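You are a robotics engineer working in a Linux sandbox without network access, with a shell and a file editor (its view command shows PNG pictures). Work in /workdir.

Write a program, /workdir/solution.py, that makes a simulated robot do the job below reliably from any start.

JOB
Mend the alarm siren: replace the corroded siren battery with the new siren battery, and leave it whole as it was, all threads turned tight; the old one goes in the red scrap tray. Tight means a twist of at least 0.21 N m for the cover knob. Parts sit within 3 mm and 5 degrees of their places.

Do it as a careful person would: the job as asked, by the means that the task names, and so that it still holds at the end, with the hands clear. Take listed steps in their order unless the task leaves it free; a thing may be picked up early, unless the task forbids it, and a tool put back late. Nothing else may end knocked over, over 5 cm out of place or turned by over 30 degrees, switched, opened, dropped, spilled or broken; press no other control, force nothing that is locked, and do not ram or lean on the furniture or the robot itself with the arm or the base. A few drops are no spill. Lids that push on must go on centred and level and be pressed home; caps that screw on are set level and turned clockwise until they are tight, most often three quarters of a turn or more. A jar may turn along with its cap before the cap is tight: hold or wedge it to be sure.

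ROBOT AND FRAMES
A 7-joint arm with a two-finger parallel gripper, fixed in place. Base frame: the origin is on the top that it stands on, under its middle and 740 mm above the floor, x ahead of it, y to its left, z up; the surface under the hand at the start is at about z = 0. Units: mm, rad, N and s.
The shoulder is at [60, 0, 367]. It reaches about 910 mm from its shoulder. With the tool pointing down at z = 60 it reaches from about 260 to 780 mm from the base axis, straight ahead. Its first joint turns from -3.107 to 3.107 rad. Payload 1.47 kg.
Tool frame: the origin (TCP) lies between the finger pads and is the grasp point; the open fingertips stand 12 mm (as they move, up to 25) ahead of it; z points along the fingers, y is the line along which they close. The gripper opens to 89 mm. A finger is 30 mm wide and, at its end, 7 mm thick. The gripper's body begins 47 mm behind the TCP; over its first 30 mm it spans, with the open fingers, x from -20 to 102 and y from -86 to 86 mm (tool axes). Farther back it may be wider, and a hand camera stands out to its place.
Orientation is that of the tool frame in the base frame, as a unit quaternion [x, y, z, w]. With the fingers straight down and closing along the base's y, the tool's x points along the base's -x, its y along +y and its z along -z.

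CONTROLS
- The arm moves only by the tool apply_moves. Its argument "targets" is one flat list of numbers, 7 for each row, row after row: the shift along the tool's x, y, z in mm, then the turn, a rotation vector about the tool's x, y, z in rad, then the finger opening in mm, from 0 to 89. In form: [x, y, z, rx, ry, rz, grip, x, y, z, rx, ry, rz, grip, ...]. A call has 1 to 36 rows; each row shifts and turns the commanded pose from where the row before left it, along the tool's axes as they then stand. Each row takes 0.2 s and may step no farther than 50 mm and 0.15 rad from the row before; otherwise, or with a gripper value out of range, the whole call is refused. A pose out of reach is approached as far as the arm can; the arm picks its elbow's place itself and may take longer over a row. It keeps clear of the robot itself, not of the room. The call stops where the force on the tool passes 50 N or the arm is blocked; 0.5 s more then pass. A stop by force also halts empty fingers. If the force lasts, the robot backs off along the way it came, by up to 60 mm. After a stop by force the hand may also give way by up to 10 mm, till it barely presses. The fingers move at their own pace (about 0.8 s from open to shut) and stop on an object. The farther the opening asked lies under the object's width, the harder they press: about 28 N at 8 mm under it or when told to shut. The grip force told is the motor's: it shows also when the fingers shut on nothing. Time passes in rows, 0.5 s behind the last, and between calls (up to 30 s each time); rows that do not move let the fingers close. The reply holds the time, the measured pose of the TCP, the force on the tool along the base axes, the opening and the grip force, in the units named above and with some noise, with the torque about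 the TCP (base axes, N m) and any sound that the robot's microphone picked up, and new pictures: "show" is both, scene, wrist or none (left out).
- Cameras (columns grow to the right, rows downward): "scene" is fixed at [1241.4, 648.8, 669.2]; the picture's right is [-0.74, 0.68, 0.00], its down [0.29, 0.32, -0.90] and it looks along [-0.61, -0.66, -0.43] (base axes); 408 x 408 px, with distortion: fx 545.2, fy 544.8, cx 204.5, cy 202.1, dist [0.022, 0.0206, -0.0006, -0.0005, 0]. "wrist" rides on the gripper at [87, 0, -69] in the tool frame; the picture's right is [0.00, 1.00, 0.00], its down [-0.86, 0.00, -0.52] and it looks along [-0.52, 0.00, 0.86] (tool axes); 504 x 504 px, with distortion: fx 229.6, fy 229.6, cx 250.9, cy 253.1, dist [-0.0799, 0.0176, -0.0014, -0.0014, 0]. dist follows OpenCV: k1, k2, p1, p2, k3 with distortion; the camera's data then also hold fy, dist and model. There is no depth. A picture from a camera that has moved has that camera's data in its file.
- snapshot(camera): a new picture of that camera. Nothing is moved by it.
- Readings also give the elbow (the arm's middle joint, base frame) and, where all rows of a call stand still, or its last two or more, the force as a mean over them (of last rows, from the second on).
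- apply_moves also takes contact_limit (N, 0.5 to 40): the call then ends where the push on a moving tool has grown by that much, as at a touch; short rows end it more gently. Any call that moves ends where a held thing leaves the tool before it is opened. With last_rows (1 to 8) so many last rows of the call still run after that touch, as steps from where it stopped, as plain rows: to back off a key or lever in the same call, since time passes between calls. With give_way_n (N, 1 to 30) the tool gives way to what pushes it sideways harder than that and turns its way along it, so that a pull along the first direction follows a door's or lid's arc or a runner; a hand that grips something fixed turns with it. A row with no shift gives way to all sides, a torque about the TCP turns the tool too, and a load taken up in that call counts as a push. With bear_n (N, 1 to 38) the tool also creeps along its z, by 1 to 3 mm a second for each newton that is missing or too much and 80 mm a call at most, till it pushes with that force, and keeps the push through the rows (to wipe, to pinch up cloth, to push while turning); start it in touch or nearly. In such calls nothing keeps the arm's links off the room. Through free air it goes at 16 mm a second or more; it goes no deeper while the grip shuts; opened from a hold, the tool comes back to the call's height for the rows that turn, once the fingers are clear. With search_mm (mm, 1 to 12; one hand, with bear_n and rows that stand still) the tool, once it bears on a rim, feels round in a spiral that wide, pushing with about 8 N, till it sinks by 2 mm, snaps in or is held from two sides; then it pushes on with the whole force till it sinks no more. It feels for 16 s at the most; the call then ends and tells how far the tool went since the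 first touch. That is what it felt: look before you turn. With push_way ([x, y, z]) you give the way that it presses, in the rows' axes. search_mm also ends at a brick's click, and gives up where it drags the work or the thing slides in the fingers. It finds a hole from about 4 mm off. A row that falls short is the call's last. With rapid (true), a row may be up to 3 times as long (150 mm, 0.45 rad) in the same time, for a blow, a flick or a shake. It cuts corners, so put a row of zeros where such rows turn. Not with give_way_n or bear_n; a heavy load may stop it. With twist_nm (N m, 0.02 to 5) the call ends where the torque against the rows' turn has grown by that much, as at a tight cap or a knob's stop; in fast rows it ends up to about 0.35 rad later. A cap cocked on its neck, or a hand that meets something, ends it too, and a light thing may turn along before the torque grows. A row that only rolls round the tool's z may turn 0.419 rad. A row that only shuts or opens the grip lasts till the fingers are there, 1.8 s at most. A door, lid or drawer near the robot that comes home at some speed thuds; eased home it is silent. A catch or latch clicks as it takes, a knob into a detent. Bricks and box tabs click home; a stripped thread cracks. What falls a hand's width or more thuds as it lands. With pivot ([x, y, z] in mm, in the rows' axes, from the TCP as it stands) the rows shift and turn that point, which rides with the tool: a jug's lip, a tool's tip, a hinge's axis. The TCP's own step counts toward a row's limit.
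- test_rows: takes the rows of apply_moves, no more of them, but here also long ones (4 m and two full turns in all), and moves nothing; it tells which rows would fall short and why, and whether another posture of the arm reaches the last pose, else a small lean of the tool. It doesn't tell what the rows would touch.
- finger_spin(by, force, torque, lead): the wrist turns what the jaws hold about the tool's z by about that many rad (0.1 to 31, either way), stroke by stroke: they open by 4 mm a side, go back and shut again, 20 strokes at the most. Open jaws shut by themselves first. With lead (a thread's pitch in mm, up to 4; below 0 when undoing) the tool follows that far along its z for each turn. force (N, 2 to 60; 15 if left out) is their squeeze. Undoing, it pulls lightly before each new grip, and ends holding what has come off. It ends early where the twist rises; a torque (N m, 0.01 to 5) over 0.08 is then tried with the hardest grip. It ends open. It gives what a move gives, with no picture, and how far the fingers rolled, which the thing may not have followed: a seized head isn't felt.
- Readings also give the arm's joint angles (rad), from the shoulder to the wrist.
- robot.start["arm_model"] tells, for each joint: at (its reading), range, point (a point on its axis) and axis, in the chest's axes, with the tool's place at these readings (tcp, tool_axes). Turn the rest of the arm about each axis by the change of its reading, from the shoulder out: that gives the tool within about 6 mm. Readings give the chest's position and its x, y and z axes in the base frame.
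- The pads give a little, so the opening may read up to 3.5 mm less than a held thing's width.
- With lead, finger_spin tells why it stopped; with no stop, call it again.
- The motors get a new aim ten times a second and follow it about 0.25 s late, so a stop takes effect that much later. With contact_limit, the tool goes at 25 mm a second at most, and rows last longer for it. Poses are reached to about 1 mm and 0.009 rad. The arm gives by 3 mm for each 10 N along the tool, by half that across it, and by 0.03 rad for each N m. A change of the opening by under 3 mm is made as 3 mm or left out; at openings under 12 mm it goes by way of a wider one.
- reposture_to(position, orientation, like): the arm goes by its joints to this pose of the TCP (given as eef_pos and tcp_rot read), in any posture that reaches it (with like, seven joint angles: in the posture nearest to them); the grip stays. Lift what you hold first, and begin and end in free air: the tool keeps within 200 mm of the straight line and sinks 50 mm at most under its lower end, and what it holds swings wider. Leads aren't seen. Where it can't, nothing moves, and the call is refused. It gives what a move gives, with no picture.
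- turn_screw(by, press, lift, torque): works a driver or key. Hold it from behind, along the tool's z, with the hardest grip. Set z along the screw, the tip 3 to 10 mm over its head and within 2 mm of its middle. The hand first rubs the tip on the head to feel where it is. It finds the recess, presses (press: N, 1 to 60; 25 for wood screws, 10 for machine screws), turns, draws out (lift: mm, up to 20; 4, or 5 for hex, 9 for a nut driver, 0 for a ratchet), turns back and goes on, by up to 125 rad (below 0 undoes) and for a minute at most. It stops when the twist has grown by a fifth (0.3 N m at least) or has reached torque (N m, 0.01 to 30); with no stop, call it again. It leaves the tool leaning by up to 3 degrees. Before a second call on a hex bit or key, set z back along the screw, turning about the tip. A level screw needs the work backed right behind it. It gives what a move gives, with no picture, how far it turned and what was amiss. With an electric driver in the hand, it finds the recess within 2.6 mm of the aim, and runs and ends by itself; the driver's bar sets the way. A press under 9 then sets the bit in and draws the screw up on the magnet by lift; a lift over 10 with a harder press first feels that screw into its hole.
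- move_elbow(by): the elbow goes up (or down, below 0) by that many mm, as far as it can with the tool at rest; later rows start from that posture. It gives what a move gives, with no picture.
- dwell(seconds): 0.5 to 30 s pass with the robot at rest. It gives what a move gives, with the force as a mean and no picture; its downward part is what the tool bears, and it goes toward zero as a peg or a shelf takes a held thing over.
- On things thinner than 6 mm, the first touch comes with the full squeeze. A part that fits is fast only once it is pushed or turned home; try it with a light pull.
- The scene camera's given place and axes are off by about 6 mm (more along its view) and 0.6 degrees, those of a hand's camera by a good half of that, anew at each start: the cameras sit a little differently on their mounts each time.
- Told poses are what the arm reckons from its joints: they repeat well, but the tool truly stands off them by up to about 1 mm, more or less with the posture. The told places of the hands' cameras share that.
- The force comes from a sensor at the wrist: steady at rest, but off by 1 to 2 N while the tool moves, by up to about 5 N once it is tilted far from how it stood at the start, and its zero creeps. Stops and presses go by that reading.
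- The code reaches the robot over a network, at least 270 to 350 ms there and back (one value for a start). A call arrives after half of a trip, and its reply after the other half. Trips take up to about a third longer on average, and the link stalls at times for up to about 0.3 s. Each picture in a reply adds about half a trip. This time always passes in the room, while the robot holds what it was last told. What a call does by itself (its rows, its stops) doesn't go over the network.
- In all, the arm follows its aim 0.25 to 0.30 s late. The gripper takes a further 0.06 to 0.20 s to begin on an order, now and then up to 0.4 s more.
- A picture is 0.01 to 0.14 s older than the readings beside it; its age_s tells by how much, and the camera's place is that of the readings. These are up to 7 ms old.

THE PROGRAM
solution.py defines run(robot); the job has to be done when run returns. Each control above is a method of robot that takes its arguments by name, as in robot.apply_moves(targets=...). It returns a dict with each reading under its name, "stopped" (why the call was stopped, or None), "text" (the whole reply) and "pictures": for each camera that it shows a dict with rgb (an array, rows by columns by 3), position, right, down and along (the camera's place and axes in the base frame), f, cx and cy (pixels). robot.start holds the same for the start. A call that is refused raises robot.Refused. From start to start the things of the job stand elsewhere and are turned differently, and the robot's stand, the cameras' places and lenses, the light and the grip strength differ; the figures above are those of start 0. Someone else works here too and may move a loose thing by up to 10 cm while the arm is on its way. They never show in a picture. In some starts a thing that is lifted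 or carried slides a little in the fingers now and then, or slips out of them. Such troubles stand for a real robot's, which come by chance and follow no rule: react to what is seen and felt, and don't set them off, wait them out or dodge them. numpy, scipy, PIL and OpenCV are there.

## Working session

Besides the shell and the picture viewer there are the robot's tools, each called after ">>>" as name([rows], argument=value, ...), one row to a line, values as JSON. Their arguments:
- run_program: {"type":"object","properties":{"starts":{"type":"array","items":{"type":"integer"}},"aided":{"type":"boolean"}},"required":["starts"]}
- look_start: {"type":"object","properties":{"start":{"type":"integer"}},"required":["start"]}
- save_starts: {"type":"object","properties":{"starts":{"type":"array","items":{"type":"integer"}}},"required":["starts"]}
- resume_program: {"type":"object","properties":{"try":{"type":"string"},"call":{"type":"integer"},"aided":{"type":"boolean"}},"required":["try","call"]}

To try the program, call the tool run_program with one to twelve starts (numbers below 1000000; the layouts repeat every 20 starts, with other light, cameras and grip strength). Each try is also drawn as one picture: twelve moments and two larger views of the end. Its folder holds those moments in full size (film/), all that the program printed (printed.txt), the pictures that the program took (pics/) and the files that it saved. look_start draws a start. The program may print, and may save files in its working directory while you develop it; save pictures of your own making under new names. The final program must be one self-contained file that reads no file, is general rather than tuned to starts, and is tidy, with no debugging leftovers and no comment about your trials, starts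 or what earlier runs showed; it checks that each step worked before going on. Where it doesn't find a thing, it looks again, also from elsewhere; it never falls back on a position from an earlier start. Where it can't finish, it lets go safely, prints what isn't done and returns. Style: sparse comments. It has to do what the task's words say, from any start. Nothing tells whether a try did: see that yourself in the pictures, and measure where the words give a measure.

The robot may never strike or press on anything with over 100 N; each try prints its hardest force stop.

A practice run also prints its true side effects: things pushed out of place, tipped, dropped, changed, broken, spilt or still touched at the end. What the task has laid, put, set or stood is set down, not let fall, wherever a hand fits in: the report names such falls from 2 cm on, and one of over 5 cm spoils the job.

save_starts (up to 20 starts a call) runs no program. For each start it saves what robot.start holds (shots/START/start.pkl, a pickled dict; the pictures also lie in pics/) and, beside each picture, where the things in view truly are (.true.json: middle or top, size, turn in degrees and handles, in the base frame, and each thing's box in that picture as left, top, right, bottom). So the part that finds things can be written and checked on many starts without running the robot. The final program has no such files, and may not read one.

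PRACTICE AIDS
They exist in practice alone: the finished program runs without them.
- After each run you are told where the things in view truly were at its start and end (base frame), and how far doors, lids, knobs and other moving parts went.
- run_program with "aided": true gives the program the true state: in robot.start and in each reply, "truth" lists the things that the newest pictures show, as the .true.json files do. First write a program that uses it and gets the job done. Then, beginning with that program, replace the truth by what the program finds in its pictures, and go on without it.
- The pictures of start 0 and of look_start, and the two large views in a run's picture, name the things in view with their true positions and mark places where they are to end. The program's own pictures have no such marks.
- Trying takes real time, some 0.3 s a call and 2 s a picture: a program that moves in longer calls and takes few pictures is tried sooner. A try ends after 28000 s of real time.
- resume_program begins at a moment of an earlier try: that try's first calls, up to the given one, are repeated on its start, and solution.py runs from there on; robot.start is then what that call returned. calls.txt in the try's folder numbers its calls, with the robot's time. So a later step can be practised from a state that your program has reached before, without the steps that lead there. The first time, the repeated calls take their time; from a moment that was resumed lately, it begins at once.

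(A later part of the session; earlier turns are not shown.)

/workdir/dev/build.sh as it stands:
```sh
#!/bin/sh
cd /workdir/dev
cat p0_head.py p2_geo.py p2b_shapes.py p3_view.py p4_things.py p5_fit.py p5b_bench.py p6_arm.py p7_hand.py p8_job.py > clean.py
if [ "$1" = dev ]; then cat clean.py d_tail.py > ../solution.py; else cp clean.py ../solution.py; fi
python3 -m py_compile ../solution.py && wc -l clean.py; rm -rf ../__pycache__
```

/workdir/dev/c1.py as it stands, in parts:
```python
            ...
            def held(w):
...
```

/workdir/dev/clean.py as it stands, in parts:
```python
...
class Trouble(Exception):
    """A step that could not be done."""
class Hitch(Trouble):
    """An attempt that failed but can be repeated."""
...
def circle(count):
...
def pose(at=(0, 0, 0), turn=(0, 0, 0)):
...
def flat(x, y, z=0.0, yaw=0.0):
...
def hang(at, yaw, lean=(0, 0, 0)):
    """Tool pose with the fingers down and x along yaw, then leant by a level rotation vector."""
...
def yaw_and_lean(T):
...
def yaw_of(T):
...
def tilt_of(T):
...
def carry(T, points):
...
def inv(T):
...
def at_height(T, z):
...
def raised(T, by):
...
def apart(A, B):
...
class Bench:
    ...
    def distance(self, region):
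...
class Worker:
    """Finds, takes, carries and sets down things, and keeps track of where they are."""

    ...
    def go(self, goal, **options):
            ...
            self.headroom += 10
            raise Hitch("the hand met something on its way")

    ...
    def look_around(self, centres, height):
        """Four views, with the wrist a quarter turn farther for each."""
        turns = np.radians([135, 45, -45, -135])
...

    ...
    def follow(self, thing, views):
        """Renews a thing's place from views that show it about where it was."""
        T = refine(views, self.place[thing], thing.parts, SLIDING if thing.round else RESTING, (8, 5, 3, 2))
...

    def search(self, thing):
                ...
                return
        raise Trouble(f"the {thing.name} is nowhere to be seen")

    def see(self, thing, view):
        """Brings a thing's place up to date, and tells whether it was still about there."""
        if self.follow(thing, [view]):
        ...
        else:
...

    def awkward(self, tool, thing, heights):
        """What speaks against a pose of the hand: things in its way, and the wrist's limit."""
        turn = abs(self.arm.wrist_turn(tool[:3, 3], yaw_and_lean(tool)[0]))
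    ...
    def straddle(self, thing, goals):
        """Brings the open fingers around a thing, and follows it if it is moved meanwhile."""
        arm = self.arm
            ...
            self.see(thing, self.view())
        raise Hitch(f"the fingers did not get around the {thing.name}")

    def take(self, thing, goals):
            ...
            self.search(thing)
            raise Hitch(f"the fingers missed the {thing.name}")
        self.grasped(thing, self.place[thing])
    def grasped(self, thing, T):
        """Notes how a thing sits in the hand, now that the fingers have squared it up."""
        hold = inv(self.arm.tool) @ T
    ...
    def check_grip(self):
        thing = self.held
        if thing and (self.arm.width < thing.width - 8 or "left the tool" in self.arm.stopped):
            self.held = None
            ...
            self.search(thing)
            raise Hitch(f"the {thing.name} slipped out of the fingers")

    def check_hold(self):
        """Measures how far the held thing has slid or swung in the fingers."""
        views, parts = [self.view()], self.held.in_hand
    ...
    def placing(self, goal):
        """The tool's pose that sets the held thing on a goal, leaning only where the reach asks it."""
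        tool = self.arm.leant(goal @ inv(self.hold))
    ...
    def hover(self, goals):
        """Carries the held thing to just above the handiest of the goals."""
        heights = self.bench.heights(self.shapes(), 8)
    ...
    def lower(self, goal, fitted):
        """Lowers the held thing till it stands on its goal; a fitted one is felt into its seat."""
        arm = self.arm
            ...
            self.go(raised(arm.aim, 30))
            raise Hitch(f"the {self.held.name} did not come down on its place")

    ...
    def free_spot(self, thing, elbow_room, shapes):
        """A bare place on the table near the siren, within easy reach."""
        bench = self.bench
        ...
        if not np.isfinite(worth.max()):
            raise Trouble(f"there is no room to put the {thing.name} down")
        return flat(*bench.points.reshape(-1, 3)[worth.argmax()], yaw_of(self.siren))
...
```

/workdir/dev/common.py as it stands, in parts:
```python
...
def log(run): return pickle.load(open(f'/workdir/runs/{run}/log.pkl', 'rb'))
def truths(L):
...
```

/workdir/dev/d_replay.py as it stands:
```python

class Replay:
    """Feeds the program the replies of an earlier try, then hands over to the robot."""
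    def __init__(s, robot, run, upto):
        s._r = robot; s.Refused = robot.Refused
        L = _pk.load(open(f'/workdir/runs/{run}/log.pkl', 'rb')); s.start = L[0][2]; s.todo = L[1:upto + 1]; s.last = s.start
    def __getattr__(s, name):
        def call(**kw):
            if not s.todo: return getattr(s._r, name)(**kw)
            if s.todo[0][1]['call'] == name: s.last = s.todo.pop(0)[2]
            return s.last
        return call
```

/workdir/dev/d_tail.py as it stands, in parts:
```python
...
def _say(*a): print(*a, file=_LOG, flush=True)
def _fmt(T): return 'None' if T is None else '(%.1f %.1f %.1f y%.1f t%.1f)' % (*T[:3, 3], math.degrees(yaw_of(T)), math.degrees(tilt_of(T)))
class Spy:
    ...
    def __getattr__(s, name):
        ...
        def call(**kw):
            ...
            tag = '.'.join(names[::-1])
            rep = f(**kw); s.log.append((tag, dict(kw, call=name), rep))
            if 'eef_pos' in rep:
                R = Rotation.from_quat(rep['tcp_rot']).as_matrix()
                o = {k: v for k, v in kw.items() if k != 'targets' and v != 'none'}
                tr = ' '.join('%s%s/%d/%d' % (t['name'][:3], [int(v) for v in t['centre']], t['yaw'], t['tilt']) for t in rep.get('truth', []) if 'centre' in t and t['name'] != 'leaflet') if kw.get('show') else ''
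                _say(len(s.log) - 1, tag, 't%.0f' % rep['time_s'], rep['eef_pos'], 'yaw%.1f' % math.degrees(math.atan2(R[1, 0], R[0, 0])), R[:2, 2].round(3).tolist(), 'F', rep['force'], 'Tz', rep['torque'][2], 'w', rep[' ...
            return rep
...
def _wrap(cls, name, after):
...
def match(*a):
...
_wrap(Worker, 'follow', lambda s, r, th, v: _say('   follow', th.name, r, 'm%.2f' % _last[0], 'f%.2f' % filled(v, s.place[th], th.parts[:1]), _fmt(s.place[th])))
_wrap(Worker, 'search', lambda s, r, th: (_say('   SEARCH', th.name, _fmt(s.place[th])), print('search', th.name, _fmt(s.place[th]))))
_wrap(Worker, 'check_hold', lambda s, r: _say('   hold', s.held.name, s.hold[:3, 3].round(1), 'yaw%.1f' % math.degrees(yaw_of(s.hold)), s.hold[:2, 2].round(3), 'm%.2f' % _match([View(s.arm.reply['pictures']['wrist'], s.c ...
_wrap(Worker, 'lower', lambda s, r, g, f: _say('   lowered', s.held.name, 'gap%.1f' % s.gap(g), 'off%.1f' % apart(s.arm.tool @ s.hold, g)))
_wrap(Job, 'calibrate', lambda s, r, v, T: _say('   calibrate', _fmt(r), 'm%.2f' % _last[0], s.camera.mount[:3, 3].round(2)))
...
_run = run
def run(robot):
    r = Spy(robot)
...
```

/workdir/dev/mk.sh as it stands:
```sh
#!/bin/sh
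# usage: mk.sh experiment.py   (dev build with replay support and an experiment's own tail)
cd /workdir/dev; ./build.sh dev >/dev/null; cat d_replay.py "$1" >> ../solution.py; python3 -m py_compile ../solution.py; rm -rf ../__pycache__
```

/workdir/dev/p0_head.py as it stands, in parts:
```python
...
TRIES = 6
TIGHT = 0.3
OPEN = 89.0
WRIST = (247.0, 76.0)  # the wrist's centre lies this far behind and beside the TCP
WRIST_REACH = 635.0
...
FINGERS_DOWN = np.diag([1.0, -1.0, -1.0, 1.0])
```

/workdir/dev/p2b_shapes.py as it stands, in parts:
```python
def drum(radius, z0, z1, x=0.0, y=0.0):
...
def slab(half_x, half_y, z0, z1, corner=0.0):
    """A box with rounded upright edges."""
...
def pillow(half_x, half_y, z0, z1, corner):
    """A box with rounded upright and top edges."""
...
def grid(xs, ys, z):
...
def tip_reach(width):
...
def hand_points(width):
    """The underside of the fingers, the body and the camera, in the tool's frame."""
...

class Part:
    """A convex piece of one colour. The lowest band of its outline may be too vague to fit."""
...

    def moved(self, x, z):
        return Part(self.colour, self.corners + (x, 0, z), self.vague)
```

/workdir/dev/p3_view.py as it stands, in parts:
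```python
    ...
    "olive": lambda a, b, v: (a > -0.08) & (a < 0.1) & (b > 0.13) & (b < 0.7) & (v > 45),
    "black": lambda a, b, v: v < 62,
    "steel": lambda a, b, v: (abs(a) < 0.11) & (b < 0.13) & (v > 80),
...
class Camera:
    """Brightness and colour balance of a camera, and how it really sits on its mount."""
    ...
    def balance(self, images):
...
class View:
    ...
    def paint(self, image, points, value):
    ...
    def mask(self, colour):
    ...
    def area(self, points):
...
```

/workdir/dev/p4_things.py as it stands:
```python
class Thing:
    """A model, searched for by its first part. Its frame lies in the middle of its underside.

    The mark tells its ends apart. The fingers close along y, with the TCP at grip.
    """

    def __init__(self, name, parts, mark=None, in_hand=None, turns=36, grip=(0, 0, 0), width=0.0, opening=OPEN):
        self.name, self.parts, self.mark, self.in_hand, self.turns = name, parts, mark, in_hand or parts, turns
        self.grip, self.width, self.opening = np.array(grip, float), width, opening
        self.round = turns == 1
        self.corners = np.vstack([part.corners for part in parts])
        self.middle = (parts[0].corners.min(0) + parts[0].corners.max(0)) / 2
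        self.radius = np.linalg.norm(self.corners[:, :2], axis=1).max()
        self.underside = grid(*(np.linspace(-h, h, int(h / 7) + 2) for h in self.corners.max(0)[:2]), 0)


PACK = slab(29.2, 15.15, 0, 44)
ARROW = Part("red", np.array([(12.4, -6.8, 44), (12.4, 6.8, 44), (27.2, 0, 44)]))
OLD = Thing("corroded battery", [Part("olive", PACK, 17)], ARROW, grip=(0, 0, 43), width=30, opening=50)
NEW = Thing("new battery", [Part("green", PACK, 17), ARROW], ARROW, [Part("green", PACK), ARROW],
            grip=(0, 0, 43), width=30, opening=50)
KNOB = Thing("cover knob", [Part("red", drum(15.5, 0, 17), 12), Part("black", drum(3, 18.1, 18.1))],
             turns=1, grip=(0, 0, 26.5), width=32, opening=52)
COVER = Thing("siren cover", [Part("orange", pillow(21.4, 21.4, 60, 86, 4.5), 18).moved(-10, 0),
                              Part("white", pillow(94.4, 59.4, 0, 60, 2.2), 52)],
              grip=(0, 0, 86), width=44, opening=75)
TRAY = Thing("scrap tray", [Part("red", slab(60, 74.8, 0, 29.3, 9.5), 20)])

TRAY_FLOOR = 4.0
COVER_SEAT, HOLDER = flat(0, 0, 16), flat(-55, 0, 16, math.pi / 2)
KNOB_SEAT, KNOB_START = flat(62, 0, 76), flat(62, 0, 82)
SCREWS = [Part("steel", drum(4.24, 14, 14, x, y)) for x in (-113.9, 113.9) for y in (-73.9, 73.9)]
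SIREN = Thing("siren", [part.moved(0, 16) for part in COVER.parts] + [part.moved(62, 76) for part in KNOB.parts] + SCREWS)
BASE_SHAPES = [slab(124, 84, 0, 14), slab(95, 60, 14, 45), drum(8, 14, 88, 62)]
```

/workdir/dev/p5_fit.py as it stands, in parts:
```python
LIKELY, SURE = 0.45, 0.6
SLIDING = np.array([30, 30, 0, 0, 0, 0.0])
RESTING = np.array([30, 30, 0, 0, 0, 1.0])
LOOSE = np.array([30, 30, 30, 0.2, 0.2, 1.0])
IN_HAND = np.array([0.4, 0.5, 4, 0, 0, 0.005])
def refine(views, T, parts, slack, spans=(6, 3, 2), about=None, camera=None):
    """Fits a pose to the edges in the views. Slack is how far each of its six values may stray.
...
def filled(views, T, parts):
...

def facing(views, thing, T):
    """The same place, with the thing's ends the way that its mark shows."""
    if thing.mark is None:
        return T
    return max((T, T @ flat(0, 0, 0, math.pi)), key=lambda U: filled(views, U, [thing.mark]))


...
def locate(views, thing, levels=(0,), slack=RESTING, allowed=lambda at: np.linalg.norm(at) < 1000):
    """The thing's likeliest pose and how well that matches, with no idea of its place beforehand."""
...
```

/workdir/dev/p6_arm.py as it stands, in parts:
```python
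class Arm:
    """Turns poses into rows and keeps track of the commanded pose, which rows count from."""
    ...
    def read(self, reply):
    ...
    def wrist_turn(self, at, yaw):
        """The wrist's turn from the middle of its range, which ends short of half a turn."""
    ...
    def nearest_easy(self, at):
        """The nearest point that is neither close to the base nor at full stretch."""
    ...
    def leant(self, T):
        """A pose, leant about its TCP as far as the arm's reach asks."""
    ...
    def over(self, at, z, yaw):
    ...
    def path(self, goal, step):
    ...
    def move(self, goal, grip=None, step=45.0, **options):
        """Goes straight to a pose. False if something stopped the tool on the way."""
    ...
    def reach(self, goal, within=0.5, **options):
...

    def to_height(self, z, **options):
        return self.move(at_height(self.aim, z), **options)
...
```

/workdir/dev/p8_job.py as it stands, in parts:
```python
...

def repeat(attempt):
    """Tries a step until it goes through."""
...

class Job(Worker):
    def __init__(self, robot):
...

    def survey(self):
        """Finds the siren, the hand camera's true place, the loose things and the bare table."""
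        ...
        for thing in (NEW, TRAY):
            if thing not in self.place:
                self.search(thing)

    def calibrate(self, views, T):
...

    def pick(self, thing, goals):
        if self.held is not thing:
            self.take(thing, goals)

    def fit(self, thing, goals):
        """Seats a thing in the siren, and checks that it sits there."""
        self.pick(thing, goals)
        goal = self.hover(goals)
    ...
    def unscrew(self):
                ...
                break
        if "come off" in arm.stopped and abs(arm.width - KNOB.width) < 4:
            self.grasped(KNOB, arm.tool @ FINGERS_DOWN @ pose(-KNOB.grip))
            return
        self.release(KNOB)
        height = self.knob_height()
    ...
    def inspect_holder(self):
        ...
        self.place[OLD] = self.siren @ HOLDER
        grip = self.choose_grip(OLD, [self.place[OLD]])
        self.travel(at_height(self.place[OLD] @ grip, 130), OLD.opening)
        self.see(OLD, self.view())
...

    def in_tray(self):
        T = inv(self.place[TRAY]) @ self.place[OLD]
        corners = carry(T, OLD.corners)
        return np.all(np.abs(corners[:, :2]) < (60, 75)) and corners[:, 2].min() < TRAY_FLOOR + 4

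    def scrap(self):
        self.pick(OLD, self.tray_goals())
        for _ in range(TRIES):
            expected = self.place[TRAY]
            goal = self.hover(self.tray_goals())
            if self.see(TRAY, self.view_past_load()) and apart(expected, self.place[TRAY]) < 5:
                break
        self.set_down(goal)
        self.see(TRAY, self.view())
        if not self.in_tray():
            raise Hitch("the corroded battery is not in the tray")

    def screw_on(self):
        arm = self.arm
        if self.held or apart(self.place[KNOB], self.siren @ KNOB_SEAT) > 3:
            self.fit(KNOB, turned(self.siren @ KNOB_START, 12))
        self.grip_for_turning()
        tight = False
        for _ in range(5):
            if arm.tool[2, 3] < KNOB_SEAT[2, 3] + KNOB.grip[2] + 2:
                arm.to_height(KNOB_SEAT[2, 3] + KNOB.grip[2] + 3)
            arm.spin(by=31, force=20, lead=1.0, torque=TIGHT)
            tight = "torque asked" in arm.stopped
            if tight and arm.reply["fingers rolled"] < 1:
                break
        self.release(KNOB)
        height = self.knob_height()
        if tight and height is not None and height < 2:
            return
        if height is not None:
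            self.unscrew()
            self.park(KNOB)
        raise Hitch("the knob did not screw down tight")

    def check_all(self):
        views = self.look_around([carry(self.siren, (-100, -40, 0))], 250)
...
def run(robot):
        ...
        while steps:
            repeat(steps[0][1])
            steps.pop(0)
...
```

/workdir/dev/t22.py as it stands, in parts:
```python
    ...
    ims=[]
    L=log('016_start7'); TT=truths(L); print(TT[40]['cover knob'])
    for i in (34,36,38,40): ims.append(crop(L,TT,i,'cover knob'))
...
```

View /workdir/pics/a.png

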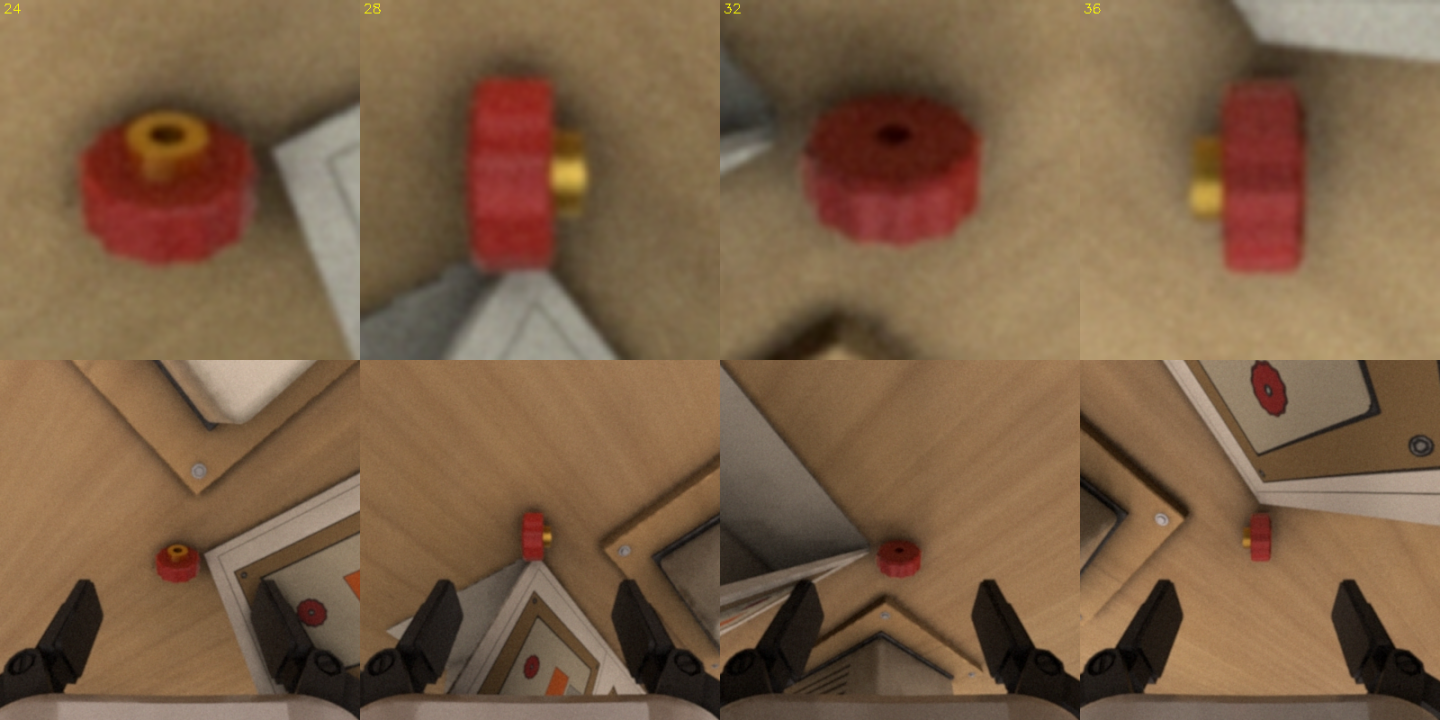

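```bash
cd /workdir/dev; mkdir -p bak1; cp p*.py d_tail.py bak1/
python3 - <<'E'
import re
def sub(f, a, b, n=1):
    s=open(f).read(); assert s.count(a)>=1, (f,a); open(f,'w').write(s.replace(a,b) if n==0 else s.replace(a,b,n))
sub('p0_head.py','TIGHT = 0.3\n','SNUG, TIGHT = 0.3, 0.5\nDIP, RISE = 0.49, 1.0  # how far the hand may lean over the table, with its camera down or up\n')
sub('p2b_shapes.py','''    def moved(self, x, z):
        return Part(self.colour, self.corners + (x, 0, z), self.vague)
''','''    def moved(self, T):
        return Part(self.colour, carry(T, self.corners), self.vague)
''')
sub('p3_view.py','''    "black":''','''    "brass": lambda a, b, v: (a > 0) & (a < 0.75) & (b > 0.7) & (v > 45),
    "black":''')
open('p4_things.py','w').write('''class Thing:
    """A model, searched for by its first part. Its frame lies in the middle of its underside.

    The mark tells its ends apart. Its grips are poses of the tool in that frame.
    """

    def __init__(self, name, parts, mark=None, in_hand=None, turns=36, grip_height=0.0, grips=2):
        self.name, self.parts, self.mark, self.in_hand, self.turns = name, parts, mark, in_hand or parts, turns
        self.grips = [hang((0, 0, grip_height), yaw) for yaw in circle(grips)]
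        self.round = turns == 1
        self.gripped = np.vstack([part.corners for part in (parts[0], mark) if part])
        self.corners = np.vstack([self.gripped] + [part.corners for part in parts])
        self.middle = (parts[0].corners.min(0) + parts[0].corners.max(0)) / 2
        self.radius = np.linalg.norm(self.corners[:, :2], axis=1).max()
        self.underside = grid(*(np.linspace(-h, h, int(h / 7) + 2) for h in self.corners.max(0)[:2]), 0)
        self.upright, self.postures = self, [self]

    def span(self, grip):
        return float(np.ptp(self.gripped @ grip[:3, 1]))


class Toppled(Thing):
    """A thing turned by yaw and then fallen toward x. Tipping its x side up undoes the fall."""

    def __init__(self, thing, yaw, fall):
        T = pose(turn=(0, fall, 0)) @ flat(0, 0, 0, yaw)
        corners = carry(T, thing.corners)
        low, high = corners.min(0), corners.max(0)
        T = pose(-np.append((low + high)[:2] / 2, low[2])) @ T
        height = high[2] - low[2]
        super().__init__(thing.name, [thing.parts[0].moved(T)], thing.mark.moved(T),
                         turns=1 if thing.round and fall > 3 else 36, grip_height=max(height - 1, 27), grips=4)
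        self.upright = thing
        turn = min(fall, DIP + RISE)
        self.tipped = pose(turn=(0, -turn, 0))
        self.tipping_grip = self.slanted_grip(turn * DIP / (DIP + RISE), turn * RISE / (DIP + RISE))

    def slanted_grip(self, dip, rise):
        """The deepest grip whose fingertips clear the table both before and after the tipping."""
        before, after = (-carry(T, self.corners - self.middle)[:, 2].min() for T in (pose(), self.tipped))
        depth, x = np.linalg.solve([[math.cos(dip), -math.sin(dip)], [math.cos(rise), math.sin(rise)]],
                                   [before - 2 - 15 * math.sin(dip), after - 15 * math.sin(rise)])
        tip = tip_reach(self.span(self.grips[0]))
        return hang(self.middle, 0, (0, dip, 0)) @ pose((-x, 0, depth - tip))


QUARTER = math.pi / 2
PACK = slab(29.2, 15.15, 0, 44)
ARROW = Part("red", np.array([(12.4, -6.8, 44), (12.4, 6.8, 44), (27.2, 0, 44)]))
OLD = Thing("corroded battery", [Part("olive", PACK, 17)], ARROW, grip_height=43)
NEW = Thing("new battery", [Part("green", PACK, 17), ARROW], ARROW, [Part("green", PACK), ARROW], grip_height=43)
KNOB = Thing("cover knob", [Part("red", drum(15.5, 6, 17), 6), Part("black", drum(3, 18.1, 18.1))],
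             Part("brass", drum(7, 0, 6)), turns=1, grip_height=26.5, grips=12)
COVER = Thing("siren cover", [Part("orange", pillow(21.4, 21.4, 60, 86, 4.5), 18).moved(flat(-10, 0)),
                              Part("white", pillow(94.4, 59.4, 0, 60, 2.2), 52)], grip_height=86)
TRAY = Thing("scrap tray", [Part("red", slab(60, 74.8, 0, 29.3, 9.5), 20)])
OLD.postures += [Toppled(OLD, yaw, QUARTER) for yaw in (0, QUARTER)]
NEW.postures += [Toppled(NEW, yaw, QUARTER) for yaw in circle(4)] + [Toppled(NEW, QUARTER, math.pi)]
KNOB.postures += [Toppled(KNOB, 0, fall) for fall in (0.6, QUARTER, math.pi)]

TRAY_FLOOR = 4.0
COVER_SEAT, HOLDER = flat(0, 0, 16), flat(-55, 0, 16, QUARTER)
KNOB_SEAT, KNOB_START = flat(62, 0, 76), flat(62, 0, 82)
SCREWS = [Part("steel", drum(4.24, 14, 14, x, y)) for x in (-113.9, 113.9) for y in (-73.9, 73.9)]
SIREN = Thing("siren", [part.moved(COVER_SEAT) for part in COVER.parts]
              + [part.moved(KNOB_SEAT) for part in KNOB.parts] + SCREWS)
BASE_SHAPES = [slab(124, 84, 0, 14), slab(95, 60, 14, 45), drum(8, 14, 88, 62)]


''')
sub('p5_fit.py','''def facing(views, thing, T):
    """The same place, with the thing's ends the way that its mark shows."""
    if thing.mark is None:
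        return T
    return max((T, T @ flat(0, 0, 0, math.pi)), key=lambda U: filled(views, U, [thing.mark]))
''','''def marked(views, thing, T):
    """How plainly a thing's mark shows where it should. A mark underneath counts as faintly seen."""
    if thing.mark is None or thing.mark.corners[:, 2].max() < 10:
        return 0.3
    return max(view.fill(T, thing.mark) for view in views)


def facing(views, thing, T):
    """The same place, with the thing's ends the way that its mark shows."""
    other = T @ flat(0, 0, 0, math.pi)
    return other if marked(views, thing, other) > marked(views, thing, T) + 0.1 else T
''')
open('p5_fit.py','a').write('''def identify(views, thing, allowed):
    """The posture and pose of a thing that may have fallen, or None."""
    finds = []
    for lying in thing.postures:
        T, score = locate(views, lying, range(0, 90, 8), LOOSE, allowed)
        if score > LIKELY and allowed(T[:3, 3]):
            fill = filled(views, T, lying.parts[:1])
            if fill > 0.3:
                finds.append((score + fill + 0.5 * marked(views, lying, T) - 0.5 * tilt_of(T), lying, T))
    return max(finds, key=lambda find: find[0])[1:] if finds else None


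''')
sub('p6_arm.py','''    def to_height(self''','''    def mind_elbow(self):
        """Raises the elbow if it has drifted sideways, where the first joint runs out."""
        bearing = self.bearing(self.tool[:3, 3])
        if abs(np.subtract(self.reply["elbow"], self.shoulder) @ (-math.sin(bearing), math.cos(bearing), 0)) > 90:
            self.read(self.robot.move_elbow(by=400))

    def to_height(self''')
E
cat > p7_hand.py <<'E'
class Worker:
    """Finds, takes, carries and sets down things, and keeps track of where they are."""

    def __init__(self, robot):
        self.arm = Arm(robot)
        self.camera = Camera(robot.start["pictures"]["wrist"], self.arm.tool)
        self.siren = self.bench = None
        self.place = {}
        self.held = self.hold = None
        self.span = 0.0
        self.headroom = 20.0

    def lying(self, thing):
        """The model of a thing in the posture that it has now."""
        return next((other for other in self.place if other.upright is thing.upright), None)

    def shapes(self, without=None):
        return [carry(self.siren, shape) for shape in BASE_SHAPES] + [
            carry(T, part.corners) for thing, T in self.place.items()
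            if thing not in (without, self.held) for part in thing.parts]

    def view(self):
        picture = self.arm.picture()
        return View(picture, self.camera, self.arm.tool, self.arm.width)

    def view_past_load(self):
        view = self.view()
        for part in self.held.parts if self.held else []:
            for x in (-4, 4):
                view.paint(view.clear, carry(self.arm.tool @ pose((x, 0, 2)) @ self.hold, part.corners * 1.08), 0)
        return view

    def go(self, goal, **options):
        clear = self.arm.move(goal, step=25 if self.held else 45, **options)
        self.check_grip()
        if not clear:
            self.headroom += 10
            raise Hitch("the hand met something on its way")

    def safe_level(self, poses, opening):
        """The height at which the hand and its load clear all that stands under these poses."""
        points = hand_points(opening)
        if self.held:
            points = np.vstack([points, carry(self.hold, self.held.underside)])
        heights = self.bench.heights(self.shapes(), 16)
        return self.headroom + max(T[2, 3] + self.bench.depth(heights, carry(T, points)) for T in poses)

    def travel(self, goal, grip=None):
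        """Goes up, across and down to a pose."""
        arm = self.arm
        level = self.safe_level([arm.aim] + arm.path(goal, 10), max(arm.width, grip or 0)) if self.bench else 0
        if level > arm.aim[2, 3] + 3:
            self.go(at_height(arm.aim, level), contact_limit=12)
        self.go(at_height(goal, max(level, goal[2, 3])), grip=grip)
        arm.mind_elbow()
        if level > goal[2, 3] + 1:
            self.go(goal, contact_limit=6)

    def look_around(self, centres, height):
        """Four views, with the wrist a quarter turn farther for each."""
        arm = self.arm
        turns = np.radians([135, 45, -45, -135])
        if arm.reply["joint angles"][6] > 0:
            turns = turns[::-1]
        views = []
        for k, turn in enumerate(turns):
            at = centres[k % len(centres)]
            goal = arm.over(at, height, arm.bearing(at) + turn)
            if self.bench:
                goal = arm.over(at, max(height, self.safe_level([goal], OPEN)), arm.bearing(at) + turn)
            self.travel(goal, None if self.held else OPEN)
            views.append(self.view_past_load())
        return views

    def on_bench(self, at):
        return self.bench.at(self.bench.others, at) < 30

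    def follow(self, thing, views):
        """Renews a thing's place from views that show it about where it was."""
        T = refine(views, self.place[thing], thing.parts, SLIDING if thing.round else RESTING, (8, 5, 3, 2))
        if match(views, T, thing.parts) < (SURE if len(views) == 1 else LIKELY) or filled(views, T, thing.parts[:1]) < 0.3:
            return False
        self.place[thing] = T
        return True

    def find(self, thing):
        """Looks around where a thing was, then all over the bench, and closely at what it comes upon."""
        was = self.place.pop(self.lying(thing), None)
        stations = [] if was is None else [(was[:3, 3], 200)]
        stations += [(carry(self.siren, (x, y, 0)), 290) for x, y in ((0, 0), (-200, -150), (0, -220), (200, -100))]
        for centre, height in stations:
            found = identify(self.look_around([self.arm.nearest_easy(centre)], height), thing, self.on_bench)
            if found:
                at = found[1][:3, 3]
                views = self.look_around([self.arm.nearest_easy(at)], at[2] + 90 + thing.radius)
                found = identify(views, thing, lambda other: np.linalg.norm(other - at) < 60 + thing.radius)
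            if found:
                lying, T = found
                if tilt_of(T) < 0.12:
                    T = flat(*T[:2, 3], T[2, 3] if T[2, 3] > 2.5 else 0, yaw_of(T))
                self.place[lying] = T
                return
        raise Trouble(f"the {thing.name} is nowhere to be seen")

    def search(self, thing):
        self.find(thing.upright)
        if thing not in self.place:
            raise Hitch(f"the {thing.name} has tipped over")

    def see(self, thing, view):
        """Brings a thing's place up to date, and tells whether it was still about there."""
        if self.follow(thing, [view]):
            self.place[thing] = facing([view], thing, self.place[thing])
            return True
        T, score = locate([view], thing, allowed=self.on_bench)
        if score > 0.8 and marked([view], thing, T) > 0.2:
            self.place[thing] = T
        else:
            self.search(thing)
        return False

    def awkward(self, tool, span, heights):
        """What speaks against a pose of the hand: things in its way, and the wrist's limit."""
        turn = abs(self.arm.wrist_turn(tool[:3, 3], yaw_and_lean(tool)[0]))
        depth = self.bench.depth(heights, carry(tool, hand_points(span + PLAY)))
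        return max(depth + 5, 0) + 2 * turn + 150 * max(turn - 2.7, 0)

    def choose_grip(self, thing, grips, goals):
        """The grip that suits both where the thing is and where it goes."""
        heights = self.bench.heights(self.shapes(without=thing), 8)
        return min(grips, key=lambda grip: sum(
            min(self.awkward(self.arm.leant(T @ grip), thing.span(grip), heights) for T in places)
            for places in ([self.place[thing]], goals)))

    def straddle(self, thing, goals, grips=None):
        """Brings the open fingers around a thing, and follows it if it is moved meanwhile."""
        arm = self.arm
        for _ in range(TRIES):
            grip = self.choose_grip(thing, grips or thing.grips, goals)
            self.span = thing.span(grip)

            def tool(back=0):
                return arm.leant(self.place[thing] @ grip) @ pose((0, 0, -back))

            self.travel(arm.leant(at_height(self.place[thing] @ grip, 165)), self.span + PLAY)
            facing_before = self.place[thing][:3, 0]
            if not self.see(thing, self.view()) or self.place[thing][:3, 0] @ facing_before < 0:
                continue
            self.go(tool(42), contact_limit=6)
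            if not self.see(thing, self.view()):
                continue
            arm.reach(tool(30), within=0.7)
            touched = not arm.move(tool(), step=6, contact_limit=5)
            expected = self.place[thing]
            short = (inv(arm.tool) @ tool())[2, 3]
            if not (touched and short > 3) and self.follow(thing, [self.view()]) and apart(expected, self.place[thing]) < 3:
                return
            self.go(arm.aim @ pose((0, 0, -50)))
            self.see(thing, self.view())
        raise Hitch(f"the fingers did not get around the {thing.name}")

    def take(self, thing, goals, grips=None):
        if self.held is thing:
            return
        self.straddle(thing, goals, grips)
        self.arm.fingers(0)
        if abs(self.arm.width - self.span) > 4.5:
            self.release()
            self.search(thing)
            raise Hitch(f"the fingers missed the {thing.name}")
        self.grasped(thing, self.place[thing])

    def grasped(self, thing, T):
        """Notes how a thing sits in the hand, now that the fingers have squared it up."""
        hold = inv(self.arm.tool) @ T
        across = max([*hold[:3, :3].T, *-hold[:3, :3].T], key=lambda axis: axis[1])
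        hold = pose(turn=Rotation.align_vectors([(0, 1, 0)], [across])[0].as_rotvec()) @ hold
        hold[1, 3] = 0
        self.held, self.hold = thing, hold

    def check_grip(self):
        thing = self.held
        if thing and (self.arm.width < self.span - 8 or "left the tool" in self.arm.stopped):
            self.held = None
            self.place[thing] = at_height(self.arm.tool @ self.hold, 0)
            self.arm.to_height(max(self.arm.tool[2, 3], 200))
            self.search(thing)
            raise Hitch(f"the {thing.name} slipped out of the fingers")

    def check_hold(self):
        """Measures how far the held thing has slid or swung in the fingers."""
        views, parts = [self.view()], self.held.in_hand
        self.check_grip()
        tool = self.arm.tool

        def best(guesses, slack):
            fits = [refine(views, tool @ guess, parts, slack, about=tool) for guess in guesses]
            return max(((inv(tool) @ T, match(views, T, parts)) for T in fits), key=lambda fit: round(fit[1], 1))

        hold, score = best([pose((0, 0, slide)) @ self.hold for slide in (0, 4, 9)], IN_HAND)
        swung, swung_score = best([pose(turn=(0, a, 0)) @ hold for a in (0, -0.1, 0.1)], IN_HAND + (2, 0, 0, 0, 0.1, 0))
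        if swung_score > score + 0.15:
            hold, score = swung, swung_score
        if score > LIKELY:
            self.hold = pose((0, -hold[1, 3], 0)) @ hold

    def placing(self, goal):
        """The tool's pose that sets the held thing on a goal, leaning only where the reach asks it."""
        tool = self.arm.leant(goal @ inv(self.hold))
        T = tool @ self.hold
        return pose((*(goal[:2, 3] - T[:2, 3]), goal[2, 3] - carry(T, self.held.corners)[:, 2].min())) @ tool

    def gap(self, goal):
        return carry(self.arm.tool @ self.hold, self.held.corners)[:, 2].min() - goal[2, 3]

    def hover(self, goals):
        """Carries the held thing to just above the handiest of the goals."""
        heights = self.bench.heights(self.shapes(), 8)
        goal = min(goals, key=lambda T: self.awkward(self.placing(T), self.span, heights))
        self.travel(raised(self.placing(goal), 50))
        self.check_hold()
        return goal

    def lower(self, goal, fitted=False):
        """Lowers the held thing till it stands on its goal; a fitted one is felt into its seat."""
        arm = self.arm
        self.go(raised(self.placing(goal), 24), contact_limit=6)
        arm.reach(raised(self.placing(goal), 22))
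        self.check_hold()
        tool = self.placing(goal)
        if apart(tool, arm.tool) > 0.8:
            arm.reach(raised(tool, 20))
        touched = not arm.to_height(tool[2, 3] - 8, step=2, contact_limit=4)
        self.check_grip()
        if touched and self.gap(goal) > 2.5:
            self.check_hold()
            if fitted and self.gap(goal) > 2.5:
                arm.feel_in()
                self.check_grip()
        if not touched or self.gap(goal) > (3 if fitted else 7) or apart(arm.tool @ self.hold, goal) > (4 if fitted else 10):
            self.go(raised(arm.aim, 30))
            raise Hitch(f"the {self.held.name} did not come down on its place")
        self.place[self.held] = goal

    def release(self):
        self.held = None
        self.arm.fingers(self.span + PLAY)
        self.go(self.arm.aim @ pose((0, 0, -45)))

    def set_down(self, goal, fitted=False):
        thing = self.held
        self.lower(goal, fitted)
        self.release()
        self.see(thing, self.view())

    def free_spot(self, thing, elbow_room, shapes):
        """A bare place on the table near the siren, within easy reach."""
        bench = self.bench
        room = bench.distance(bench.heights(shapes) == 0) - thing.radius
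        radius = self.arm.radius(bench.points)
        worth = (4 * np.minimum(room, elbow_room) - np.linalg.norm(bench.points - self.siren[:3, 3], axis=-1)
                 + np.minimum(bench.distance(bench.others == 0), 170)
                 - 4 * np.maximum(340 - radius, 0) - 4 * np.maximum(radius - 620, 0))
        worth[(room < 8) | (radius < 280) | (radius > 700)] = -np.inf
        if not np.isfinite(worth.max()):
            raise Trouble(f"there is no room to put the {thing.name} down")
        return flat(*bench.points.reshape(-1, 3)[worth.argmax()], yaw_of(self.siren))

    def tipping_spot(self, lying):
        """A bare place with room for the hand and the wrist to lean low over the table."""
        bench, grip = self.bench, lying.tipping_grip
        heights = bench.heights(self.shapes(without=lying), 16)
        hand = np.vstack([hand_points(lying.span(grip) + PLAY), WRIST_UNDERSIDE])
        points = np.vstack([carry(grip, hand), carry(raised(lying.tipped, 15) @ grip, hand), lying.underside])
        spots = bench.points[::4, ::4].reshape(-1, 3)
        radius = self.arm.radius(spots)
        spots = spots[(radius > 430) & (radius < 570) & (bench.at(heights, spots) == 0)]
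        if not len(spots):
            raise Trouble(f"there is no room to stand the {lying.name} up")
        return min((flat(*at, self.arm.bearing(at) + turn) for at in spots for turn in (0, -0.4, 0.4)),
                   key=lambda T: 30 * bench.depth(heights, carry(T, points)) + apart(T, self.place[lying]))

    def tip_up(self, lying):
        """Moves a toppled thing into the open, and there gives it a turn toward upright."""
        spot = self.tipping_spot(lying)
        self.take(lying, [spot])
        self.set_down(self.hover([spot]))
        self.take(lying, [spot], [lying.tipping_grip])
        self.lower(self.hover([spot @ lying.tipped]))
        self.release()
        self.find(lying.upright)

    def stand_up(self, thing):
        for _ in range(TRIES):
            if self.lying(thing) in (thing, None):
                return
            self.tip_up(self.lying(thing))
        raise Trouble(f"the {thing.name} could not be stood up")


E
python3 - <<'E'
def sub(f, a, b, n=1):
    s=open(f).read(); assert s.count(a)>=1, (f,a); open(f,'w').write(s.replace(a,b) if n==0 else s.replace(a,b,n))
sub('p0_head.py','OPEN = 89.0\n','OPEN, PLAY = 89.0, 21.0\n')
sub('p2b_shapes.py','class Part:','''WRIST_UNDERSIDE = np.vstack([grid((x,), (-50, 0, 50), z) for x, z in ((-50, -100), (-60, -160), (-125, -215), (-125, -280))])


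class Part:''')
f='p8_job.py'
s=open(f).read()
a=s.index('def repeat(attempt)'); b=s.index('class Job')
open(f,'w').write(s[:a]+s[b:])
sub(f,'''    def survey(self):''','''    def repeat(self, step):
        """Tries a step until it goes through."""
        for tries_left in reversed(range(TRIES)):
            try:
                for thing in (KNOB, NEW):
                    self.stand_up(thing)
                return step()
            except Hitch as hitch:
                if not tries_left:
                    raise
                print(f"Trying again: {hitch}.")

    def survey(self):''')
sub(f,'''    def pick(self, thing, goals):
        if self.held is not thing:
            self.take(thing, goals)

''','')
sub(f,'self.pick(','self.take(',0)
sub(f,'''            if thing not in self.place:
                self.search(thing)
''','''            if thing not in self.place:
                self.find(thing)
''')
sub(f,'''abs(arm.width - KNOB.width) < 4:
            self.grasped(KNOB, arm.tool @ FINGERS_DOWN @ pose(-KNOB.grip))''','''abs(arm.width - self.span) < 4:
            self.grasped(KNOB, arm.tool @ inv(KNOB.grips[0]))''')
sub(f,'self.release(KNOB)','self.release()',0)
sub(f,'''self.choose_grip(OLD, [self.place[OLD]])
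        self.travel(at_height(self.place[OLD] @ grip, 130), OLD.opening)''','''self.choose_grip(OLD, OLD.grips, [self.place[OLD]])
        self.travel(at_height(self.place[OLD] @ grip, 130), OLD.span(grip) + PLAY)''')
s=open(f).read()
a=s.index('    def in_tray'); b=s.index('def run(robot)')
new='''    def in_tray(self):
        """Whether the old battery shows inside the tray. If not, it is searched for."""
        at = self.place[TRAY][:3, 3]
        self.travel(self.arm.over(at, 150, self.arm.bearing(at)), OPEN)
        view = self.view()
        if not self.see(TRAY, view):
            return self.in_tray()
        inside = np.zeros_like(view.clear)
        view.paint(inside, carry(self.place[TRAY], slab(54, 69, 30, 40, 9)), 1)
        share = np.sum(inside & view.mask("olive")) / view.area(carry(self.place[TRAY], slab(29, 15, 44, 44)))
        if share > 0.35:
            return True
        self.find(OLD)
        return False

    def scrap(self):
        self.take(self.lying(OLD), self.tray_goals())
        for _ in range(TRIES):
            expected = self.place[TRAY]
            goal = self.hover(self.tray_goals())
            if self.see(TRAY, self.view_past_load()) and apart(expected, self.place[TRAY]) < 5:
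                break
        self.lower(goal)
        self.release()
        if not self.in_tray():
            raise Hitch("the corroded battery is not in the tray")

    def screw_on(self):
        arm = self.arm
        if self.held or apart(self.place[KNOB], self.siren @ KNOB_SEAT) > 3:
            self.fit(KNOB, turned(self.siren @ KNOB_START, 12))
        self.grip_for_turning()
        lowest = (KNOB_SEAT @ KNOB.grips[0])[2, 3] + 2
        for _ in range(5):
            if arm.tool[2, 3] < lowest:
                arm.to_height(lowest + 1)
            arm.spin(by=31, force=20, lead=1.0, torque=SNUG)
            snug = "torque asked" in arm.stopped
            if snug and arm.reply["fingers rolled"] < 1:
                for _ in range(2):
                    arm.spin(by=1.5, force=20, lead=1.0, torque=TIGHT)
                break
        self.release()
        height = self.knob_height()
        if snug and height is not None and height < 2:
            return
        if height is not None:
            self.unscrew()
            self.park(KNOB)
        raise Hitch("the knob did not screw down tight")

    def check_all(self):
        views = self.look_around([self.siren[:3, 3]], 220)
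        if match(views, refine(views, self.siren, SIREN.parts, RESTING / 30), SIREN.parts) < LIKELY:
            raise Trouble("the siren does not look whole")
        if not self.in_tray():
            self.repeat(self.scrap)

    def let_go(self):
        """Sets down whatever is held, and takes the hand clear."""
        try:
            if self.held:
                self.park(self.held)
        except Trouble:
            if self.held:
                self.arm.to_height(20, step=4, contact_limit=4)
                self.arm.fingers(self.span + PLAY)
        self.arm.to_height(max(self.arm.tool[2, 3], 250))


'''
open(f,'w').write(s[:a]+new+s[b:])
sub(f,'            repeat(steps[0][1])','            job.repeat(steps[0][1])')
sub('d_tail.py',"""_wrap(Worker, 'search', lambda s, r, th: (_say('   SEARCH', th.name, _fmt(s.place[th])), print('search', th.name, _fmt(s.place[th]))))""",
"""def _found(s, r, th):
    l = s.lying(th); t = [t for t in s.arm.reply.get('truth', []) if t['name'].split()[0][:3] == th.name[:3]]
    for p in (_say, print): p('   FOUND', th.name, 'posture', th.postures.index(l), _fmt(s.place[l]), *[(x['centre'], x['yaw'], x['tilt']) for x in t if 'centre' in x])
_wrap(Worker, 'find', _found)
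_wrap(Job, 'in_tray', lambda s, r: _say('   in tray', r))""")
sub('d_tail.py',"lambda s, r, g, f: _say('   lowered'","lambda s, r, g, f=0: _say('   lowered'")
E
./build.sh dev; cat > t24.py <<'E'
from t22 import *
import time
for th in (KNOB,NEW,OLD):
    for l in th.postures[1:]:
        print(th.name,l.middle,l.corners.max(0),[round(l.span(g),1) for g in l.grips[:2]],'tcp',l.tipping_grip[:3,3],'mid in tool',carry(inv(l.tipping_grip),l.middle))
L=log('016_start7'); TT=truths(L); cam=Camera(L[0][2]['pictures']['wrist'],tool(L[0][2]))
V={i:View(r['pictures']['wrist'],cam,tool(r),r['gripper_width']) for i,(tg,k,r) in enumerate(L) if 'wrist' in r['pictures']}
cam.balance([V[i].raw for i in (4,6,8,10)])
sv=[V[i] for i in range(4,19,2)]; S=locate(sv[:4],SIREN)[0]; S=refine(sv,S,SIREN.parts,RESTING,(8,5,3,2,2),camera=cam); print(match(sv,S,SIREN.parts))
views=[V[i] for i in (34,36,38,40)]
for l in KNOB.postures:
    t0=time.time(); T,m=locate(views,l,range(0,90,8),LOOSE,lambda at:np.linalg.norm(at-[285,-371,0])<100)
    print(T[:3,3],math.degrees(yaw_of(T)),'tilt%.2f m%.2f f%.2f mark%.2f'%(tilt_of(T),m,filled(views,T,l.parts[:1]),marked(views,l,T)),time.time()-t0)
E
python3 t24.py
```

```text
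1201 clean.py
cover knob [ 0.    0.   13.44] [15.9  15.5  26.74] [31.0, 31.8] tcp [ 7.34  0.   29.3 ] mid in tool [-4.09  0.   16.99]
cover knob [ 2.45  0.   15.5 ] [ 7.95 15.5  31.  ] [31.0, 17.0] tcp [15.26  0.   30.98] mid in tool [-4.02  0.   19.68]
cover knob [0.  0.  6.6] [15.5 15.5 18.1] [31.0, 31.0] tcp [ 8.12  0.   32.08] mid in tool [ 4.83  0.   26.3 ]
new battery [-0.   0.  29.2] [22.   15.15 58.4 ] [30.3, 44.0] tcp [ 1.63  0.   31.  ] mid in tool [-0.59  0.    2.36]
new battery [ 0.    0.   15.15] [22.  29.2 30.3] [58.4, 44.0] tcp [ 0.07  0.   28.06] mid in tool [ 6.02  0.   11.43]
new battery [-0.   0.  29.2] [22.   15.15 58.4 ] [30.3, 44.0] tcp [ 1.63  0.   31.  ] mid in tool [-0.59  0.    2.36]
new battery [ 0.    0.   15.15] [22.  29.2 30.3] [58.4, 44.0] tcp [ 0.07  0.   28.06] mid in tool [ 6.02  0.   11.43]
new battery [ 0.  0. 22.] [15.15 29.2  44.  ] [58.4, 30.3] tcp [ 6.92  0.   28.06] mid in tool [-3.25  0.    8.61]
corroded battery [-0.   0.  29.2] [22.   15.15 58.4 ] [30.3, 44.0] tcp [ 1.63  0.   31.  ] mid in tool [-0.59  0.    2.36]
corroded battery [ 0.    0.   15.15] [22.  29.2 30.3] [58.4, 44.0] tcp [ 0.07  0.   28.06] mid in tool [ 6.02  0.   11.43]
0.8735218508997429
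[ 287.34 -367.92    5.74] 17.97931467810603 tilt0.07 m0.29 f0.46 mark0.30 0.533289909362793
[ 293.7  -366.44   10.24] -92.70376442112722 tilt1.10 m0.95 f0.78 mark0.75 1.3597495555877686
[ 280.61 -372.8     0.97] -131.97059474465362 tilt0.10 m0.93 f0.47 mark0.19 1.270845651626587
[ 286.62 -367.73   11.11] 25.125370947136517 tilt0.04 m0.45 f0.46 mark0.42 0.38083767890930176
```

```bash
cd /workdir/dev; python3 - <<'E'
def sub(f, a, b, n=1):
    s=open(f).read(); assert s.count(a)>=1, (f,a); open(f,'w').write(s.replace(a,b) if n==0 else s.replace(a,b,n))
sub('p5_fit.py','other = T @ flat(0, 0, 0, math.pi)','other = T @ flat(*thing.middle, math.pi) @ pose(-thing.middle)')
sub('d_tail.py','rep = f(**kw); s.log.append','rep = f(**kw)\n            if rep is s.log[-1][2]: return rep\n            s.log.append')
E
./build.sh dev; python3 t24.py | tail -4
cat > e2.py <<'E'
_run0 = run
def run(robot): _run0(Replay(robot, '016_start7', 31))
E
./mk.sh e2.py
```

```text
1201 clean.py
[ 287.34 -367.92    5.74] 17.97931467810603 tilt0.07 m0.29 f0.46 mark0.30 0.5283818244934082
[ 293.7  -366.44   10.24] -92.70376442112722 tilt1.10 m0.95 f0.78 mark0.75 1.3078131675720215
[ 283.89 -369.16    1.08] -131.97059474465362 tilt0.10 m0.93 f0.79 mark0.78 1.2537462711334229
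[ 286.62 -367.73   11.11] 25.125370947136517 tilt0.04 m0.45 f0.46 mark0.42 0.3486337661743164
```

>>> resume_program(try="016_start7", call=31, aided=true)

```text
start 7: the program ran to its end; ended at 2352 s after 821 calls; force stops 0; side effects: none; picture: runs/019_start7/film.png
truly, at the start (base frame, mm): new siren battery middle [679.0, -276.0, 22.0], turned -118.0 degrees; siren cover middle [450.0, -260.0, 59.0], turned 180.0 degrees; cover knob middle [388.0, -260.0, 85.0], turned 180.0 degrees; scrap top [682.0, -107.0, 4.0], turned -22.0 degrees; leaflet middle [490.0, -513.0, 133.0], turned 169.0 degrees
truly, at the end (base frame, mm): new siren battery middle [679.0, -276.0, 22.0], turned -118.0 degrees; siren cover middle [450.0, -260.0, 59.0], turned 180.0 degrees; cover knob middle [166.0, -424.0, 15.0], turned -166.0 degrees; scrap top [682.0, -107.0, 4.0], turned -22.0 degrees; leaflet middle [504.0, -520.0, 133.0], turned 170.0 degrees
25.0, 15.0], -166.0, 90)
   FOUND cover knob posture 2 (167.8 -424.2 0.0 y-76.5 t0.0) ([168.0, -425.0, 15.0], -166.0, 90)
   FOUND cover knob posture 2 (167.3 -424.3 0.0 y-75.7 t0.0) ([168.0, -425.0, 15.0], -166.0, 90)
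   FOUND cover knob posture 2 (168.9 -424.1 0.0 y-75.4 t0.0) ([168.0, -425.0, 15.0], -166.0, 90)
Trying again: the fingers did not get around the cover knob.
   FOUND cover knob posture 2 (167.2 -424.2 0.0 y-74.2 t0.0) ([168.0, -426.0, 15.0], -164.0, 90)
   FOUND cover knob posture 2 (167.4 -425.2 0.0 y-75.0 t0.0) ([168.0, -426.0, 15.0], -164.0, 90)
   FOUND cover knob posture 2 (168.1 -425.2 0.0 y-74.1 t0.0) ([168.0, -426.0, 15.0], -164.0, 90)
   FOUND cover knob posture 2 (167.3 -424.3 0.0 y-75.2 t0.0) ([168.0, -426.0, 15.0], -164.0, 90)
   FOUND cover knob posture 2 (167.4 -425.3 0.0 y-73.8 t0.0) ([168.0, -426.0, 15.0], -164.0, 90)
   FOUND cover knob posture 2 (166.2 -425.3 0.0 y-73.8 t0.0) ([168.0, -426.0, 15.0], -164.0, 90)
Trying again: the fingers did not get around the cover knob.
   FOUND cover knob posture 2 (170.9 -423.4 1.2 y-75.4 t19.2) ([166.0, -426.0, 15.0], -165.0, 90)
   FOUND cover knob posture 2 (162.7 -425.2 1.0 y-76.3 t11.5) ([166.0, -426.0, 15.0], -165.0, 90)
   FOUND cover knob posture 2 (166.0 -423.8 0.0 y-72.2 t0.0) ([166.0, -426.0, 15.0], -165.0, 90)
   FOUND cover knob posture 2 (167.0 -425.3 0.0 y-76.1 t0.0) ([166.0, -426.0, 15.0], -165.0, 90)
   FOUND cover knob posture 2 (164.0 -426.0 0.5 y-75.0 t7.8) ([166.0, -426.0, 15.0], -165.0, 90)
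   FOUND cover knob posture 2 (168.3 -424.3 0.5 y-75.2 t8.7) ([166.0, -426.0, 15.0], -165.0, 90)
Trying again: the fingers did not get around the cover knob.
   FOUND cover knob posture 2 (165.1 -423.4 0.0 y-74.8 t0.0) ([166.0, -424.0, 15.0], -166.0, 90)
   FOUND cover knob posture 2 (168.2 -423.1 0.5 y-76.6 t10.0) ([166.0, -424.0, 15.0], -166.0, 90)
   FOUND cover knob posture 2 (164.7 -424.0 0.0 y-76.4 t0.0) ([166.0, -424.0, 15.0], -166.0, 90)
   FOUND cover knob posture 2 (165.6 -423.6 0.0 y-76.1 t0.0) ([166.0, -424.0, 15.0], -166.0, 90)
   FOUND cover knob posture 2 (165.6 -423.4 0.0 y-76.0 t0.0) ([166.0, -424.0, 15.0], -166.0, 90)
   FOUND cover knob posture 2 (169.0 -422.5 0.8 y-77.0 t13.6) ([166.0, -424.0, 15.0], -166.0, 90)
Stopped: the fingers did not get around the cover knob. Not done: put the knob aside, put the cover aside, find the corroded battery, put the corroded battery in the tray, fit the new battery, fit the cover, screw the knob on tight, check the result.
```

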